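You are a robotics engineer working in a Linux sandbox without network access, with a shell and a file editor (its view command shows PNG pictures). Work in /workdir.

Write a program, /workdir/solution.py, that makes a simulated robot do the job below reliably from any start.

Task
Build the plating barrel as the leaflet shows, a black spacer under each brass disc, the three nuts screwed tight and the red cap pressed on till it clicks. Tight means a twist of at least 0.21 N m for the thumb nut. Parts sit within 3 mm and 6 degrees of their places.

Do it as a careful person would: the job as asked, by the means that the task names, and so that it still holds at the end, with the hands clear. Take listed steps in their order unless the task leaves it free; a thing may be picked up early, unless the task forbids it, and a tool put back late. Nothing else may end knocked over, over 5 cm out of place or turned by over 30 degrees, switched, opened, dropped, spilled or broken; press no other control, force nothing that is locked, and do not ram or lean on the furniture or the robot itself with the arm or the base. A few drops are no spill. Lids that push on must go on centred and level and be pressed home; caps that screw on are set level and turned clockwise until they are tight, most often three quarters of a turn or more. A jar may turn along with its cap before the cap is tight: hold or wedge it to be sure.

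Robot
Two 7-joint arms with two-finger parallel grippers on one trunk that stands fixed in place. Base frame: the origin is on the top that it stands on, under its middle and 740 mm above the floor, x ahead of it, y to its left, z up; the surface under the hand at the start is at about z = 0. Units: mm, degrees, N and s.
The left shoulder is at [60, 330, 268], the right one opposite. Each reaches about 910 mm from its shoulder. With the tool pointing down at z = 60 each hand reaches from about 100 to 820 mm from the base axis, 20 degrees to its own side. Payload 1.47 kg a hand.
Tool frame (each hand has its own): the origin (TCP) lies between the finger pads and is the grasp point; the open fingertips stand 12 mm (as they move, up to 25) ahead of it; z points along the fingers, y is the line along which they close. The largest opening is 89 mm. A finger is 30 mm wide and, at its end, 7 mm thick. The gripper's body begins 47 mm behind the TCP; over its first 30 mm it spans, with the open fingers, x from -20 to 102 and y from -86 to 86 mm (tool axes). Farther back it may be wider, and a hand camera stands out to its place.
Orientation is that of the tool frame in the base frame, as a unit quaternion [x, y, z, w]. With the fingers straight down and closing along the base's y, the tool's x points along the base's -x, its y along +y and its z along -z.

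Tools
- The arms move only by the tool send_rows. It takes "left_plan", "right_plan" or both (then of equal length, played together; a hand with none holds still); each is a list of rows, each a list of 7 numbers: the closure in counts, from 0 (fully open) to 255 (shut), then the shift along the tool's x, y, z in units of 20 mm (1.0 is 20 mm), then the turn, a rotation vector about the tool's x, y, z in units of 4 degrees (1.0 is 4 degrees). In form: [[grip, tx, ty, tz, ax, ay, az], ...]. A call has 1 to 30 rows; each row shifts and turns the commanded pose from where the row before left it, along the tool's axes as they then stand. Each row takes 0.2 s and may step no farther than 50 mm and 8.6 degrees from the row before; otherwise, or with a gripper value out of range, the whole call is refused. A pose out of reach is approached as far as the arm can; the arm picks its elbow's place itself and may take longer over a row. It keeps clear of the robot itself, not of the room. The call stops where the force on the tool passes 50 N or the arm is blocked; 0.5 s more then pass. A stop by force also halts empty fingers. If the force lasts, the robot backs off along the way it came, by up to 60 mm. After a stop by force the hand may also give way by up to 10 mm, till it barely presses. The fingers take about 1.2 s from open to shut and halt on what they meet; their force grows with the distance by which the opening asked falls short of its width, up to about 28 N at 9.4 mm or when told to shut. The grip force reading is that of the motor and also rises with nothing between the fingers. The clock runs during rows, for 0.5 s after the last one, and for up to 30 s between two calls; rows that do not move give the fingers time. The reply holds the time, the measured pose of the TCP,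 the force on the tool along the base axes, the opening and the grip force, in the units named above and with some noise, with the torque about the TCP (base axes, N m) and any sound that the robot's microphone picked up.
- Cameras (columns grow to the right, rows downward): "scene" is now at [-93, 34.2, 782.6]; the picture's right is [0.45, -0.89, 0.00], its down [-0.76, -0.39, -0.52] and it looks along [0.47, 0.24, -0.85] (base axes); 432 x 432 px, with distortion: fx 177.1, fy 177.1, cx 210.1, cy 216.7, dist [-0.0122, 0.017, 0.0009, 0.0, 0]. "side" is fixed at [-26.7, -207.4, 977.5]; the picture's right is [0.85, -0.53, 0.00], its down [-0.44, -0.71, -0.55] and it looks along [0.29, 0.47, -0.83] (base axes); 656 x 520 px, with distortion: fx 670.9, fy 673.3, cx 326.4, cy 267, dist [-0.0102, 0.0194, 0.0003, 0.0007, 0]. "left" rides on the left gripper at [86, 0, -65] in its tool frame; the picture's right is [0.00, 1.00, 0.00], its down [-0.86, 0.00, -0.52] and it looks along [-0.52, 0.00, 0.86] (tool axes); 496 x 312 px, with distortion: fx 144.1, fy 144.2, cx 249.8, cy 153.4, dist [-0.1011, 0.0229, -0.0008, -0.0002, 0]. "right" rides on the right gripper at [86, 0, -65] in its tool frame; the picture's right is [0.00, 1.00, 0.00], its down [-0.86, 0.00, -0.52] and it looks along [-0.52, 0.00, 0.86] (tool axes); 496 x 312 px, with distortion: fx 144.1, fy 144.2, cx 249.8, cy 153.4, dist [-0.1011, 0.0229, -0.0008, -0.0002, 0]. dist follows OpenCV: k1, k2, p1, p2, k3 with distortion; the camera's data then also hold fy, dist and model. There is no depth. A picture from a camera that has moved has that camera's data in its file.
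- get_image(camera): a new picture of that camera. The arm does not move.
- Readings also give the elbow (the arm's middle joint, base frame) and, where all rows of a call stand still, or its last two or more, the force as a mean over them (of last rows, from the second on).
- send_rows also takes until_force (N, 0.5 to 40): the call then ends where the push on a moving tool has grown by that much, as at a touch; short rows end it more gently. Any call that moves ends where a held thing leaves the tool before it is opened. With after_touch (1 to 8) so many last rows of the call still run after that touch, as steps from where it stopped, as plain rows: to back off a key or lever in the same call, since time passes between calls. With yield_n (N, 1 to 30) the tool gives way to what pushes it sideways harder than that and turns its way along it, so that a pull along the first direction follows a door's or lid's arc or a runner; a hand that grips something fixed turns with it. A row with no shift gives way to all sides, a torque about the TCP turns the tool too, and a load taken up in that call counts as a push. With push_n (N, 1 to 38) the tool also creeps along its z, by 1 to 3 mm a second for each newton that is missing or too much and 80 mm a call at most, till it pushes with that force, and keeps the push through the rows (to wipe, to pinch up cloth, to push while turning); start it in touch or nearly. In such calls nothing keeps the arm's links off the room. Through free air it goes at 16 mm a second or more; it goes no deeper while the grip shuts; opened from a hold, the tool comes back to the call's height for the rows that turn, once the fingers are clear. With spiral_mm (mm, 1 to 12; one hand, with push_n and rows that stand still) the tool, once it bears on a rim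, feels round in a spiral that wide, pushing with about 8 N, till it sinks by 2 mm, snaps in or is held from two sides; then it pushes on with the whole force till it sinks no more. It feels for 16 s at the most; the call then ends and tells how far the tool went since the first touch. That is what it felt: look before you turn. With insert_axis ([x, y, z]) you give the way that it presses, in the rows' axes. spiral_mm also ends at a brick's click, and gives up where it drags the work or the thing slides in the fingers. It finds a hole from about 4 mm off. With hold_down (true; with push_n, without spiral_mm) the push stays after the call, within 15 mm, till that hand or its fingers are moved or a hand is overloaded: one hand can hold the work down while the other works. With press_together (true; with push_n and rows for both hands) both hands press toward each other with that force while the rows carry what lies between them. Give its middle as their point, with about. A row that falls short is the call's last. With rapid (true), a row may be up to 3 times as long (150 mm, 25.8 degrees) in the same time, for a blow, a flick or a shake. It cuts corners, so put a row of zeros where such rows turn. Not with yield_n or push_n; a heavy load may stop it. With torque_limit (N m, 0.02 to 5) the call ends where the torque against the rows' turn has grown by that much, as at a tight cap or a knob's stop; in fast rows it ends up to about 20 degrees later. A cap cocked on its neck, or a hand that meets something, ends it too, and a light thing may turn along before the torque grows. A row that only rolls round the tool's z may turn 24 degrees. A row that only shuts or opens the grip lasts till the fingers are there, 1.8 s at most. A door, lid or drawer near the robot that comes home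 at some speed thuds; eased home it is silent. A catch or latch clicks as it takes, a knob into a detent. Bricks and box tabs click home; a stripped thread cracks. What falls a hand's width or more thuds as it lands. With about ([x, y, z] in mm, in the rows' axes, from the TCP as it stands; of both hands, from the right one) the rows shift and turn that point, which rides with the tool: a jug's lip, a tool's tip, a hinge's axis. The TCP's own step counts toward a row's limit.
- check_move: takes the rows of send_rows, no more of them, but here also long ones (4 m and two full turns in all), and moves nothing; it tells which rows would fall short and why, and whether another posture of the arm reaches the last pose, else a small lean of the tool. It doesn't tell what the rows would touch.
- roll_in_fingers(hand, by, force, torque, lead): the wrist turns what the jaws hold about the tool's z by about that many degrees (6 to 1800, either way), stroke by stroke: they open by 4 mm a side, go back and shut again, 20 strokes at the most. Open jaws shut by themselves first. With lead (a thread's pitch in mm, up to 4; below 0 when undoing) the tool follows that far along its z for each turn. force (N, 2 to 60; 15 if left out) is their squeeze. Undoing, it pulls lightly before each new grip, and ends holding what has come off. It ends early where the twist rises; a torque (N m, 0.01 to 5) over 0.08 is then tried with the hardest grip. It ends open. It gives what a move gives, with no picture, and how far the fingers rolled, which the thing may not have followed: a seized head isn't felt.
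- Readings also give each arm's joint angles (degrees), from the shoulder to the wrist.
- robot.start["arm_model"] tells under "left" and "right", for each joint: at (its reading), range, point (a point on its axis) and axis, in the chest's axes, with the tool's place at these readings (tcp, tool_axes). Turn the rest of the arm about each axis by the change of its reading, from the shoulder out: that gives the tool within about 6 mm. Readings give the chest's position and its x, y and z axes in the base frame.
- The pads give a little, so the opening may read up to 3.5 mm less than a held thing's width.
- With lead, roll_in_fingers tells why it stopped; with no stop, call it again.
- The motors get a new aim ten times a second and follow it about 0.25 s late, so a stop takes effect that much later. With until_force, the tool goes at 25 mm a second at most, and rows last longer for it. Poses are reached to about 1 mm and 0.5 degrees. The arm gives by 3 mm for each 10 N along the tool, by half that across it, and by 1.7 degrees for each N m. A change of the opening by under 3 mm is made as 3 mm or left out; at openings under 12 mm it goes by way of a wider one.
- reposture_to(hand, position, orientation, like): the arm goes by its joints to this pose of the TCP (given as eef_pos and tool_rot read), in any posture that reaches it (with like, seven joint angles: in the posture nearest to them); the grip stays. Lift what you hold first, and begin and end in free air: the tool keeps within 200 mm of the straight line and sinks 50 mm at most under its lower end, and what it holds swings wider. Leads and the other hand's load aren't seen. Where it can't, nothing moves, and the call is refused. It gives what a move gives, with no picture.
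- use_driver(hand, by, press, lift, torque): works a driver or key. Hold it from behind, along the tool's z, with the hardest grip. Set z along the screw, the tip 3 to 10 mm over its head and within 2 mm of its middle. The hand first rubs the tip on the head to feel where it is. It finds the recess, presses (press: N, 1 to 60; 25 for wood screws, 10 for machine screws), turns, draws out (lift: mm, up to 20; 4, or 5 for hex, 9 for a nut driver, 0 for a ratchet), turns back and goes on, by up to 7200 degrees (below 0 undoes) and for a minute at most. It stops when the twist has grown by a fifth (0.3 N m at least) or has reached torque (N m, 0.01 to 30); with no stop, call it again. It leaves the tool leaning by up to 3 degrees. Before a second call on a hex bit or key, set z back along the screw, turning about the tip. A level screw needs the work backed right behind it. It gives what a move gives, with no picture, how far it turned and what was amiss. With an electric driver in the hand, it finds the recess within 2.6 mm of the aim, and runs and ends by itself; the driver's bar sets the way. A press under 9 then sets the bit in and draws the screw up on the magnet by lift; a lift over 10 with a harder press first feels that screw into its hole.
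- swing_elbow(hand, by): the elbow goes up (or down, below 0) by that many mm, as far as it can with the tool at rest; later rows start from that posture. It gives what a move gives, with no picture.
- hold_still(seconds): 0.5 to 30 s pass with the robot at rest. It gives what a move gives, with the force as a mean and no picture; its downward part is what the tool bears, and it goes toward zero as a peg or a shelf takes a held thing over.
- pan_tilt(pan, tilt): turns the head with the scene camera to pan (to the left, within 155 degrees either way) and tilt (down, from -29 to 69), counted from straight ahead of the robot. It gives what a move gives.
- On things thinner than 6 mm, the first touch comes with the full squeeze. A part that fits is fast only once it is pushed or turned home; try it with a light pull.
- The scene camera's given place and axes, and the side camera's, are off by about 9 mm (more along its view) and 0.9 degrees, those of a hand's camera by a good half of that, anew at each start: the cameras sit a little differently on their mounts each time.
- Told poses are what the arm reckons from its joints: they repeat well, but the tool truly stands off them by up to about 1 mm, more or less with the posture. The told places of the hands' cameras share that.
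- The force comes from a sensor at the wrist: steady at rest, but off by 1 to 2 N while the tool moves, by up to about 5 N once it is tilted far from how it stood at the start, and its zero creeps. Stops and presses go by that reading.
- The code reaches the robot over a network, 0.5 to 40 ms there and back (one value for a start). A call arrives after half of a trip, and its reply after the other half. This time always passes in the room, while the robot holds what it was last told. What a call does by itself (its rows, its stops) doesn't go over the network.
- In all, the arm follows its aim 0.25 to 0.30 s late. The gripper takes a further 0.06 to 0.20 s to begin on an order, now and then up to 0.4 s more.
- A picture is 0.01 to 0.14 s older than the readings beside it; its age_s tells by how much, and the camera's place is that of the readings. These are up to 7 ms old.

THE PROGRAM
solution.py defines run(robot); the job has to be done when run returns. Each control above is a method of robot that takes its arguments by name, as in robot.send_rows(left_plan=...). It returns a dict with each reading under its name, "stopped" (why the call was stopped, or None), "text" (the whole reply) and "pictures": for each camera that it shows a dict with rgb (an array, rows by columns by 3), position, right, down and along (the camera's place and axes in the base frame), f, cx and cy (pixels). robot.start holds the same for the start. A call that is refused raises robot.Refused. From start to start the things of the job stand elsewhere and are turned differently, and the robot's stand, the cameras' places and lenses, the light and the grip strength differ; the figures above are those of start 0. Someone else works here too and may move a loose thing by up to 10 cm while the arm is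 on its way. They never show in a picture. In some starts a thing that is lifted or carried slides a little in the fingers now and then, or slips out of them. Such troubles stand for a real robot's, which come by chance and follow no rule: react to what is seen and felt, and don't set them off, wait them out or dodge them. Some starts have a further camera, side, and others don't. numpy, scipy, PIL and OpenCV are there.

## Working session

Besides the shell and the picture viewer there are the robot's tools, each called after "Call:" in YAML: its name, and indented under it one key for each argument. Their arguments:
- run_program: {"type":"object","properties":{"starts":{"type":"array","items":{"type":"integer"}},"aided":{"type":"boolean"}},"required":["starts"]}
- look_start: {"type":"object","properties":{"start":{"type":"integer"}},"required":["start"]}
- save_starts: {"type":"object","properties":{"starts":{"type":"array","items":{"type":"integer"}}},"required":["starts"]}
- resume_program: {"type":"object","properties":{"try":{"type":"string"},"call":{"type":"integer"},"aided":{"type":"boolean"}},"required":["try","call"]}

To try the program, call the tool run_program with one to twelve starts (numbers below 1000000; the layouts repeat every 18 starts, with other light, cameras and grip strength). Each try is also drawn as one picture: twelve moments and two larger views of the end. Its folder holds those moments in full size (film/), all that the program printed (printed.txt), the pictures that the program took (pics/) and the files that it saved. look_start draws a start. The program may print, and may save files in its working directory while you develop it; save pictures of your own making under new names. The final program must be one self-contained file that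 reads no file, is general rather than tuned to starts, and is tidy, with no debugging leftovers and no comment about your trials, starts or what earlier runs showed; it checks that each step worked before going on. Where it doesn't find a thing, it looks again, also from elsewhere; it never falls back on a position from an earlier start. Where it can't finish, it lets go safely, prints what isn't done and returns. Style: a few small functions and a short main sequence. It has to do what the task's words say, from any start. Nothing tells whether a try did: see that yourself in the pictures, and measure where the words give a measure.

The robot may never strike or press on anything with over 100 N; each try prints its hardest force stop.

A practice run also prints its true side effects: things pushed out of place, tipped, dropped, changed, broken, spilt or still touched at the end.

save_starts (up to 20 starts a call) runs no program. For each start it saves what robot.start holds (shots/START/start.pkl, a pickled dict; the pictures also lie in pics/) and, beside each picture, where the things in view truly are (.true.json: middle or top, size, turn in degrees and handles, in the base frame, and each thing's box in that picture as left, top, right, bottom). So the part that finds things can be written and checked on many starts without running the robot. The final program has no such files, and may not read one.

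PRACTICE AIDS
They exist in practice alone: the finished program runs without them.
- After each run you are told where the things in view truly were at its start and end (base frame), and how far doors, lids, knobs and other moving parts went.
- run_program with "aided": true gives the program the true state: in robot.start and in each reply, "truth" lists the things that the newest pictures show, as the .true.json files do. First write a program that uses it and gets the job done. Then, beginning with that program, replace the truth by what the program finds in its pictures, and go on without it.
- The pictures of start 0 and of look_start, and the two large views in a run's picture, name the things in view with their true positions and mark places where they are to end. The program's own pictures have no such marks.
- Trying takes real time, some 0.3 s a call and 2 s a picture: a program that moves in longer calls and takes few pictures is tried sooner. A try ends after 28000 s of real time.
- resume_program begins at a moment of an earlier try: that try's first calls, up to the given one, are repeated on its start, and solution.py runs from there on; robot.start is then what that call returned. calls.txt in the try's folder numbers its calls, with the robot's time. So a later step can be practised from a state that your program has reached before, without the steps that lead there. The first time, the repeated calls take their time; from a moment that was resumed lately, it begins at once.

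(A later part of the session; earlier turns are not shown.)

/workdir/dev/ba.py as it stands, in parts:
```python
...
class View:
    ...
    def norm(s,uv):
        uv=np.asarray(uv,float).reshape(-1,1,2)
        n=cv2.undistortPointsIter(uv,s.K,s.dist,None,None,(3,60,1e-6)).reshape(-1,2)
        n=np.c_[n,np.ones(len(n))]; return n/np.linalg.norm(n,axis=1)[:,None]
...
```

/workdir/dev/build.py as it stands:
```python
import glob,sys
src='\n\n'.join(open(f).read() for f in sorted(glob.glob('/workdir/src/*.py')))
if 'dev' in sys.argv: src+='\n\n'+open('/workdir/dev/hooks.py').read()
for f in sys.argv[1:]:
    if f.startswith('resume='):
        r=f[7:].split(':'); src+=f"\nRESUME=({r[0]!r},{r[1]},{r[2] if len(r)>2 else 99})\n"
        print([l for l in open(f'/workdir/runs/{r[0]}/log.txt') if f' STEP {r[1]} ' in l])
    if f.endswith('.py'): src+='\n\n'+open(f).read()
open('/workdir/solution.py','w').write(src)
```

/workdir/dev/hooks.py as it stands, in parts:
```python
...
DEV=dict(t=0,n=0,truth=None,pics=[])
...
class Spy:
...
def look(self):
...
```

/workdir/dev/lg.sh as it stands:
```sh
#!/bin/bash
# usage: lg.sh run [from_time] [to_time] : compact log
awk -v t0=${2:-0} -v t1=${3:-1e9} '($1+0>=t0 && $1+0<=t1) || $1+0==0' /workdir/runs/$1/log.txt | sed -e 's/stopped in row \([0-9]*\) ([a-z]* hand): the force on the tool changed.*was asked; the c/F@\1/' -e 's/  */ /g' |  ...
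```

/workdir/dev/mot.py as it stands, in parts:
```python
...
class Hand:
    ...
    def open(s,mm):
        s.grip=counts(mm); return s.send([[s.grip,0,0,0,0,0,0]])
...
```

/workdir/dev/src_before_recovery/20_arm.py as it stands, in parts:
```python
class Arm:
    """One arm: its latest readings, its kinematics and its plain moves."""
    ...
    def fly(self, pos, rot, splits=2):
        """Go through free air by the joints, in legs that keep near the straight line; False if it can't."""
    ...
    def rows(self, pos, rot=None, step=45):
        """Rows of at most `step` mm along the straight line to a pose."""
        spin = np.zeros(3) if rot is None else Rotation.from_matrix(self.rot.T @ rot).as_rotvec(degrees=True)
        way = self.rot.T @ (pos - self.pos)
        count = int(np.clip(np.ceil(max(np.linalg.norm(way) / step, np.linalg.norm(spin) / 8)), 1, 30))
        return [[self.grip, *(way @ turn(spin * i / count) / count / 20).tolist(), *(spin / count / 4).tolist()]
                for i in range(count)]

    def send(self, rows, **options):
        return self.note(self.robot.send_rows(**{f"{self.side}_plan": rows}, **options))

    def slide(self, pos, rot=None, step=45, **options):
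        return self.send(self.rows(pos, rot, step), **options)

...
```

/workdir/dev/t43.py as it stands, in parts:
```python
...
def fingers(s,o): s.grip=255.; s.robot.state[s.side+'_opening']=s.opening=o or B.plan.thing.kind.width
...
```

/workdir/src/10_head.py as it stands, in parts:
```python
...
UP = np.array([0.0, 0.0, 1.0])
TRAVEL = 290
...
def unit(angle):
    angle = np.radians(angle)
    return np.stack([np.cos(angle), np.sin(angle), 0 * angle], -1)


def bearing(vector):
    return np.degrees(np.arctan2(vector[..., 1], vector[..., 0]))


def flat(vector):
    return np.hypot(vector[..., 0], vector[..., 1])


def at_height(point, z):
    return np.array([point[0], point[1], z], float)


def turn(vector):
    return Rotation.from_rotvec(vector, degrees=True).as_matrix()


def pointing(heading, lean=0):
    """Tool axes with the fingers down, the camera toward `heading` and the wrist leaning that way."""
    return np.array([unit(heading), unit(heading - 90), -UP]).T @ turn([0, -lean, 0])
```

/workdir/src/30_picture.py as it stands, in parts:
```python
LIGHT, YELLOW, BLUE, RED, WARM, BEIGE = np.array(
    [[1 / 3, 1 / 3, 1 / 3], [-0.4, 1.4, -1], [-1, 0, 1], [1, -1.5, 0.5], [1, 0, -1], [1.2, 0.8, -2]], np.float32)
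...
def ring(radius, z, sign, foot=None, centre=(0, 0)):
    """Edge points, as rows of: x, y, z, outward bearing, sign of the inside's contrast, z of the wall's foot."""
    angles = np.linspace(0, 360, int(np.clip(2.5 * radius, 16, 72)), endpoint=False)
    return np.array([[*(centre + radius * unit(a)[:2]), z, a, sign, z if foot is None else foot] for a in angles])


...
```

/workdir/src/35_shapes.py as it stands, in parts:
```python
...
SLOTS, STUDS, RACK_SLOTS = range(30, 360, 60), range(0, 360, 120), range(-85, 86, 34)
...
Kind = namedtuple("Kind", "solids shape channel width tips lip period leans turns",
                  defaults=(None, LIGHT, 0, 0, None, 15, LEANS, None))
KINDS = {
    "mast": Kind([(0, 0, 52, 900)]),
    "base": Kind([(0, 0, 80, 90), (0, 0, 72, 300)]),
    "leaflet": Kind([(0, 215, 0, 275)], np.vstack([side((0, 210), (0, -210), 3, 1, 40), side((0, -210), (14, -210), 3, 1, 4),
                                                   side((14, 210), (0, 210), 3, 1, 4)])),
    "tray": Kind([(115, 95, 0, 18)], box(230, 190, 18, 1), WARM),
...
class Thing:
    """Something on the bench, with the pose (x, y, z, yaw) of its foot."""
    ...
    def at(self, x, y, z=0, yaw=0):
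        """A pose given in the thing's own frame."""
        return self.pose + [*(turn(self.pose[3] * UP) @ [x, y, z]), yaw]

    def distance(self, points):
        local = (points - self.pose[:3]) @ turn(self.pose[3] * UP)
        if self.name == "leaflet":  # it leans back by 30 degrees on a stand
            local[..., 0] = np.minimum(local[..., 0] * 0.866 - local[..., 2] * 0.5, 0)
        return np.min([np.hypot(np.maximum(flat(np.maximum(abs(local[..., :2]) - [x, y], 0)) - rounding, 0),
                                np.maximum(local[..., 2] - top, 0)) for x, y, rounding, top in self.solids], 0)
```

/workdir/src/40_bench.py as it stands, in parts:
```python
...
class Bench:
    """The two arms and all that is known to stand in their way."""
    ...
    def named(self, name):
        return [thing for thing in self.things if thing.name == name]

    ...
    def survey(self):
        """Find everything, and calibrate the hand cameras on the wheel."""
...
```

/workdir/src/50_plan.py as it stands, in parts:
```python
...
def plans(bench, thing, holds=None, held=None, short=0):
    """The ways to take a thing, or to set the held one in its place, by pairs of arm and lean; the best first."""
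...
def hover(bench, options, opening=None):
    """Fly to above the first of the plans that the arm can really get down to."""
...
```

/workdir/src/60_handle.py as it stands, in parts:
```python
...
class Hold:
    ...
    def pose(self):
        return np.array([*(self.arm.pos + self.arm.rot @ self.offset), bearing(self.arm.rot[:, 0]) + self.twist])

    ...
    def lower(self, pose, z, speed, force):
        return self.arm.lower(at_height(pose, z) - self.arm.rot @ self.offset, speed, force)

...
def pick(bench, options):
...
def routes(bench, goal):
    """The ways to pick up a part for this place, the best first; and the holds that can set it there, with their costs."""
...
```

```bash
cd /workdir; for r in runs/038* runs/039* runs/040*; do echo -n "$r "; grep -m1 " survey wheel" $r/log.txt | sed -e 's/.*survey \(wheel\[[^]]*\]\).*\[array/\1 /' -e 's/  */ /g' | cut -c1-140; done; dev/lg.sh 040_start34 1 512 130 | grep -E "hover|locate" | cut -c1-100
```

```text
runs/038_start23 wheel[258 143 0 103] ([-3.5, -5.2, -1.4, 0.1, -0.5, 0.2]), array([ 0.1, 1.3, 9.7, 0.5, -0.3, 0.4])]
runs/038_start28 wheel[307 235 0 87] ([ 0.1, 7.3, 2.2, 0.2, -0.3, 0.2]), array([ -4.5, 2.6, -13.3, 0.2, 1. , -0.8])]
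runs/039_start30 wheel[ 33 152 0 34] ([ 4.3, -1.9, -14.8, -0.1, -0.4, -0. ]), array([ 3.6, -4.3, 2.8, -0.2, -0.3, -0.1])]
runs/039_start32 wheel[ 292 -160 0 89] ([-0.5, 0.5, 13.8, 0.1, 0.2, -0.1]), array([ 0.4, 1.8, -0.1, -0.1, 0.1, -0.1])]
runs/039_start35 wheel[227 262 0 177] ([ 0.4, -1.7, -10.4, 0.4, 0.1, 0.2]), array([-3. , -2.7, -1.3, -0.1, 0.3, -0.1])]
runs/039_start37 wheel[315 315 0 98] ([ 3.1, -1.6, 9.1, -0.2, 0.2, 0.2]), array([ 2. , -1.9, -2.3, -0.1, -0.2, -0.1])]
runs/040_start20 wheel[308 170 0 90] ([-0.4, -1.7, -9.2, 0.3, 0.3, 0.5]), array([ 2.6, 1.4, -9.6, 0.5, -0.1, -0.2])]
runs/040_start21 wheel[278 36 0 92] ([ 1. , -1.9, 2. , -0.4, -0.2, 0.3]), array([ 4.2, -3.4, -0.7, -0.2, 0.1, 0.2])]
runs/040_start22 wheel[290 39 0 89] ([ 1.5, -1.1, -6.9, 0. , 0.2, 0.2]), array([-2.9, -0.9, -5.1, 0.2, 0.3, -0.1])]
runs/040_start24 wheel[244 95 0 87] ([-5.1, 0.8, -5. , -0.5, 0.2, -0.8]), array([-1.6, -3.1, 4.2, -0.5, 0.7, -0.8])]
runs/040_start25 wheel[193 48 0 59] ([ 4.3, 2.5, 3.5, -0.8, 0.3, -0.4]), array([-6.1, -1.7, 6.4, -0.2, 0.8, 0. ])]
runs/040_start26 wheel[279 144 0 65] ([ 7.3, 0.4, -4.6, -0.3, -0.3, -0.1]), array([-1.6, 0.9, 9. , -0.3, 0.3, 0. ])]
runs/040_start27 wheel[241 251 0 154] ([ 0.2, 1.2, 9.5, 0.3, -0.2, -0.1]), array([-2.6, -3.2, -0.4, 0.5, -0.1, -0.4])]
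runs/040_start29 wheel[222 47 0 60] ([ 1.1, 7.5, 13.5, -0. , 0.2, -0.4]), array([ 0.9, -7. , -4.1, -0.1, 0.4, -0.3])]
runs/040_start31 wheel[ 210 -166 0 148] ([ 2. , -1. , -8.2, -0.1, 0.1, 0.6]), array([-1.1, 1.4, -1.1, -0.5, -0. , -0. ])]
runs/040_start33 wheel[264 251 0 74] ([ 3.7, -0.3, 4.8, -0.5, 0.2, 0.1]), array([ 4.1, 1.3, -8.2, -0.4, 1.6, -0. ])]
runs/040_start34 wheel[289 40 0 88] ([ 3.5, -6.7, 3.5, -0.4, -0.4, 0.9]), array([ 4.6, -2.8, -7.9, -0.1, 0.2, -1. ])]
runs/040_start36 wheel[300 238 0 88] ([ 0.3, 0.1, -1.9, -0.2, -0.6, 0.4]), array([-2.6, 1.3, -1.7, -0.2, -0.6, -0.9])]
 100.7 #50 hover rod l [ 362 -124 9] h=-60 lean=0 cost=0.3
 102.2 #52 locate rod pic21 moved [ 0.5 -2.2 0. ] score 0.44 support 0.74 
 111.7 #59 hover rod l [289 40 16] h=-46 lean=0 cost=0.1
 112.5 #61 locate wheel pic22 moved [0.8 0.9 0. ] score 0.56 support 0.61 
 114.7 #64 locate wheel pic23 moved [-0.3 0.1 -0. ] score 0.43 support 0.48 
 132.9 #77 hover spacer l [158 94 0] h=-75 lean=0 cost=0.2
 135.1 #79 locate spacer pic25 moved [ 7.5 -2.5 0. ] score 0.95 support 1.00 
 144.5 #86 hover spacer l [290 41 78] h=-46 lean=0 cost=0.1
 145.7 #88 locate wheel pic26 moved [ 0.4 -0.3 -0.1] score 0.56 support 0.52 
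 166.0 #101 hover disc l [436 44 0] h=-30 lean=0 cost=0.2
 167.9 #103 locate disc pic28 moved [0.4 2. 0. ] score 0.55 support 0.79 
 177.4 #110 hover disc l [290 41 78] h=-46 lean=0 cost=0.1
 178.5 #112 locate wheel pic29 moved [-0.3 0. 0.1] score 0.55 support 0.52 
 206.1 #128 hover spacer r [ 154 -224 0] h=45 lean=20 cost=14.5
 208.1 #130 locate spacer pic31 moved [ 0.3 -12. 0. ] score 0.93 support 0.73 
 219.3 #137 hover spacer r [140 52 0] h=75 lean=20 cost=1.4
 232.3 #146 hover spacer r [140 52 0] h=75 lean=0 cost=0.1
 234.3 #148 locate spacer pic32 moved [ 0.3 -0.3 0. ] score 0.94 support 0.77 
 242.9 #155 hover spacer r [290 41 78] h=59 lean=0 cost=0.0
 244.1 #157 locate wheel pic33 moved [-0. -2.4 1.5] score 0.52 support 0.58 
 262.3 #170 hover disc r [ 300 -182 18] h=60 lean=0 cost=0.5
 264.4 #172 locate disc pic35 moved [ 1.2 -2.8 0. ] score 0.66 support 0.70 
 274.3 #179 hover disc r [290 39 78] h=60 lean=0 cost=0.0
 275.5 #181 locate wheel pic36 moved [-0.2 0.4 0.2] score 0.54 support 0.53 
 298.9 #196 hover spacer l [348 146 0] h=0 lean=35 cost=17.4
 300.9 #198 locate spacer pic38 moved [-4.6 -1.3 0. ] score 0.98 support 1.00 
 310.9 #205 hover spacer l [400 152 0] h=-60 lean=35 cost=2.7
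 323.5 #214 hover spacer l [400 152 0] h=-30 lean=0 cost=0.0
 325.5 #216 locate spacer pic39 moved [1.6 0.3 0. ] score 0.96 support 1.00 
 335.2 #223 hover spacer l [290 39 78] h=-45 lean=0 cost=0.1
 336.3 #225 locate wheel pic40 moved [ 0.2 2.5 -1.6] score 0.55 support 0.58 
 360.8 #240 hover disc r [ 300 -238 18] h=15 lean=0 cost=2.1
 362.8 #242 locate disc pic42 moved [ 1.3 -2.6 0. ] score 0.56 support 0.69 
 372.2 #249 hover disc r [290 41 94] h=59 lean=0 cost=0.0
 374.1 #251 locate wheel pic43 moved [-0.2 -2.4 1.5] score 0.51 support 0.54 
 390.8 #264 hover panel r [245 222 8] h=90 lean=0 cost=4.4
 393.2 #266 locate rack pic45 moved [ 0.4 -2.4 -2.3] score 0.36 support 0.51 
 402.1 #273 hover panel r [264 84 16] h=30 lean=0 cost=0.6
 403.1 #275 locate wheel pic46 moved [ 0.8 0.2 -0.2] score 0.53 support 0.54 
 420.7 #288 hover panel r [279 217 8] h=88 lean=0 cost=4.5
 422.3 #290 locate rack pic48 moved [ 0.1 -0.1 0.3] score 0.38 support 0.52 
 431.4 #297 hover panel r [239 39 16] h=90 lean=0 cost=0.4
 432.3 #299 locate wheel pic49 moved [ 0.7 1.2 -0.6] score 0.44 support 0.50 
 449.7 #312 hover panel r [313 216 8] h=88 lean=0 cost=3.4
 451.4 #314 locate rack pic51 moved [-0.4 -0.2 -0.1] score 0.41 support 0.55 
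 461.6 #321 hover panel r [265 -3 16] h=-31 lean=0 cost=1.5
 462.7 #323 locate wheel pic52 moved [-0.5 -0.4 -0.1] score 0.50 support 0.60 
 481.8 #336 hover panel r [211 219 8] h=88 lean=-20 cost=5.8
 483.9 #339 locate rack pic54 moved [ 1. -0.8 0.3] score 0.55 support 0.53 
 493.0 #346 hover panel r [316 -4 16] h=29 lean=-20 cost=1.8
 493.9 #348 locate wheel pic55 moved [ 0.6 -0.7 0.5] score 0.31 support 0.36 
```

```bash
cd /workdir; cat > dev/x8.py <<'EOF'
def listing(name):
    T=DEV['truth']; T=T['things'] if isinstance(T,dict) else T
    return [np.array([*t['centre'],t['yaw'],t['tilt']],float) for t in T if name in t['name']]
def run(robot):
    robot=Spy(robot); b=Bench(robot); b.survey(); rng=np.random.default_rng(int(abs(b.wheel.pose[0]*100)))
    pickle.dump({k:robot.start[k] for k in('arm_model','chest position')},open('model.pkl','wb'))
    persist_=_persist; persist_(b,fit_rod); seen=[]; drops=[]; dragged=0
    for name,n in (('panel',5),('spacer',2),('disc',2)):
        for k in range(n):
            try:
                goal=Thing(name,b.wheel.at(*52*unit(SLOTS[k])[:2],16,SLOTS[k]+90) if name=='panel' else b.wheel.at(0,0,78))
                rise=Arm.rise; Arm.rise=lambda s,z=TRAVEL: rise(s,z) if not b.hold else None
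                try: pick(b,routes(b,goal)[0])
                finally: Arm.rise=rise
                h=b.hold; a=h.arm; start=h.thing.pose.copy(); mode=rng.choice(['rise','fly'],p=[0.6,0.4])
                others=[t.pose.copy() for t in b.named(name)]
                if mode=='rise':
                    a.slide(at_height(a.pos,rng.uniform(a.pos[2]-10,290)),a.rot@turn(rng.normal(0,1.5,3))); top=h.pose()[2]; a.fingers(h.width+4)
                else:
                    a.rise(); top=h.pose()[2]; way=at_height(goal.pose,290)-a.pos; rows=a.rows(a.pos+way,step=40); cut=rng.integers(0,len(rows))
                    for r in rows[cut:]: r[0]=float((88.8-h.width-6)/0.35)
                    a.send(rows); a.grip=rows[-1][0]
                b.hold=None; a.rise(); a.fingers(88); n0=len(DEV['pics']); found=None
                for c in (start[:3],b.wheel.pose[:3]):
                    for roll in (-100,0,100):
                        heading=bearing(c-a.shoulder)+roll; out=c-30*unit(heading)-a.shoulder
                        if a.fly(at_height(a.shoulder+unit(bearing(out))*np.clip(flat(out),220,600),TRAVEL),pointing(heading)):
                            a.look()
                            new=[t for t in listing(name) if all(flat(t[:2]-o[:2])>8 or t[4]%180>8 and name=='panel' for o in others) and all(np.linalg.norm(t[:3]-s[:3])>6 for s in seen)]
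                            if new: found=new[0]
                    if found is not None and flat(found[:2]-c[:2])<170: break
                if found is None: print(name,mode,f"{top:.0f} none"); continue
                seen.append(found); drops.append((name,found,n0,len(DEV['pics']))); pickle.dump(drops,open('drops.pkl','wb'))
                gap=[f"{t.name}{t.distance(found[:3]*[1,1,0]):.0f}" for t in b.things if t.name in('rack','tray','wheel','leaflet','plate','base') and t.distance(found[:3]*[1,1,0])<55]
                print(name[:2],mode,f"{top:.0f}: d{flat(found[:2]-start[:2]):.0f} z{found[2]:.0f} t{found[4]:.0f}",*gap)
                if name=='panel' and found[2]<4 and not gap and not dragged:
                    KINDS['dab']=Kind([(0,0,1,5)],ring(1,5,1),LIGHT,-14,5,None,15,(0,)); t=Thing('dab',[*found[:2],0,0]); dragged=1
                    p=hover(b,plans(b,t),0); a=p.arm; a.fingers(0); a.slide(p.pos+20*UP); a.lower(p.pos-3*UP,10,4)
                    r=a.slide(a.pos+40*unit(bearing(found[:3]-b.wheel.pose[:3])),step=4,push_n=6); f=a.force; a.rise(150); a.look()
                    t=min(listing('panel'),key=lambda t:flat(t[:2]-found[:2])); print('DRAG',t-found,f); seen.append(t); a.rise()
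            except Trouble as e: print(name,e)
EOF
python3 dev/build.py dev dev/x8.py
```

```text
(no output)
```

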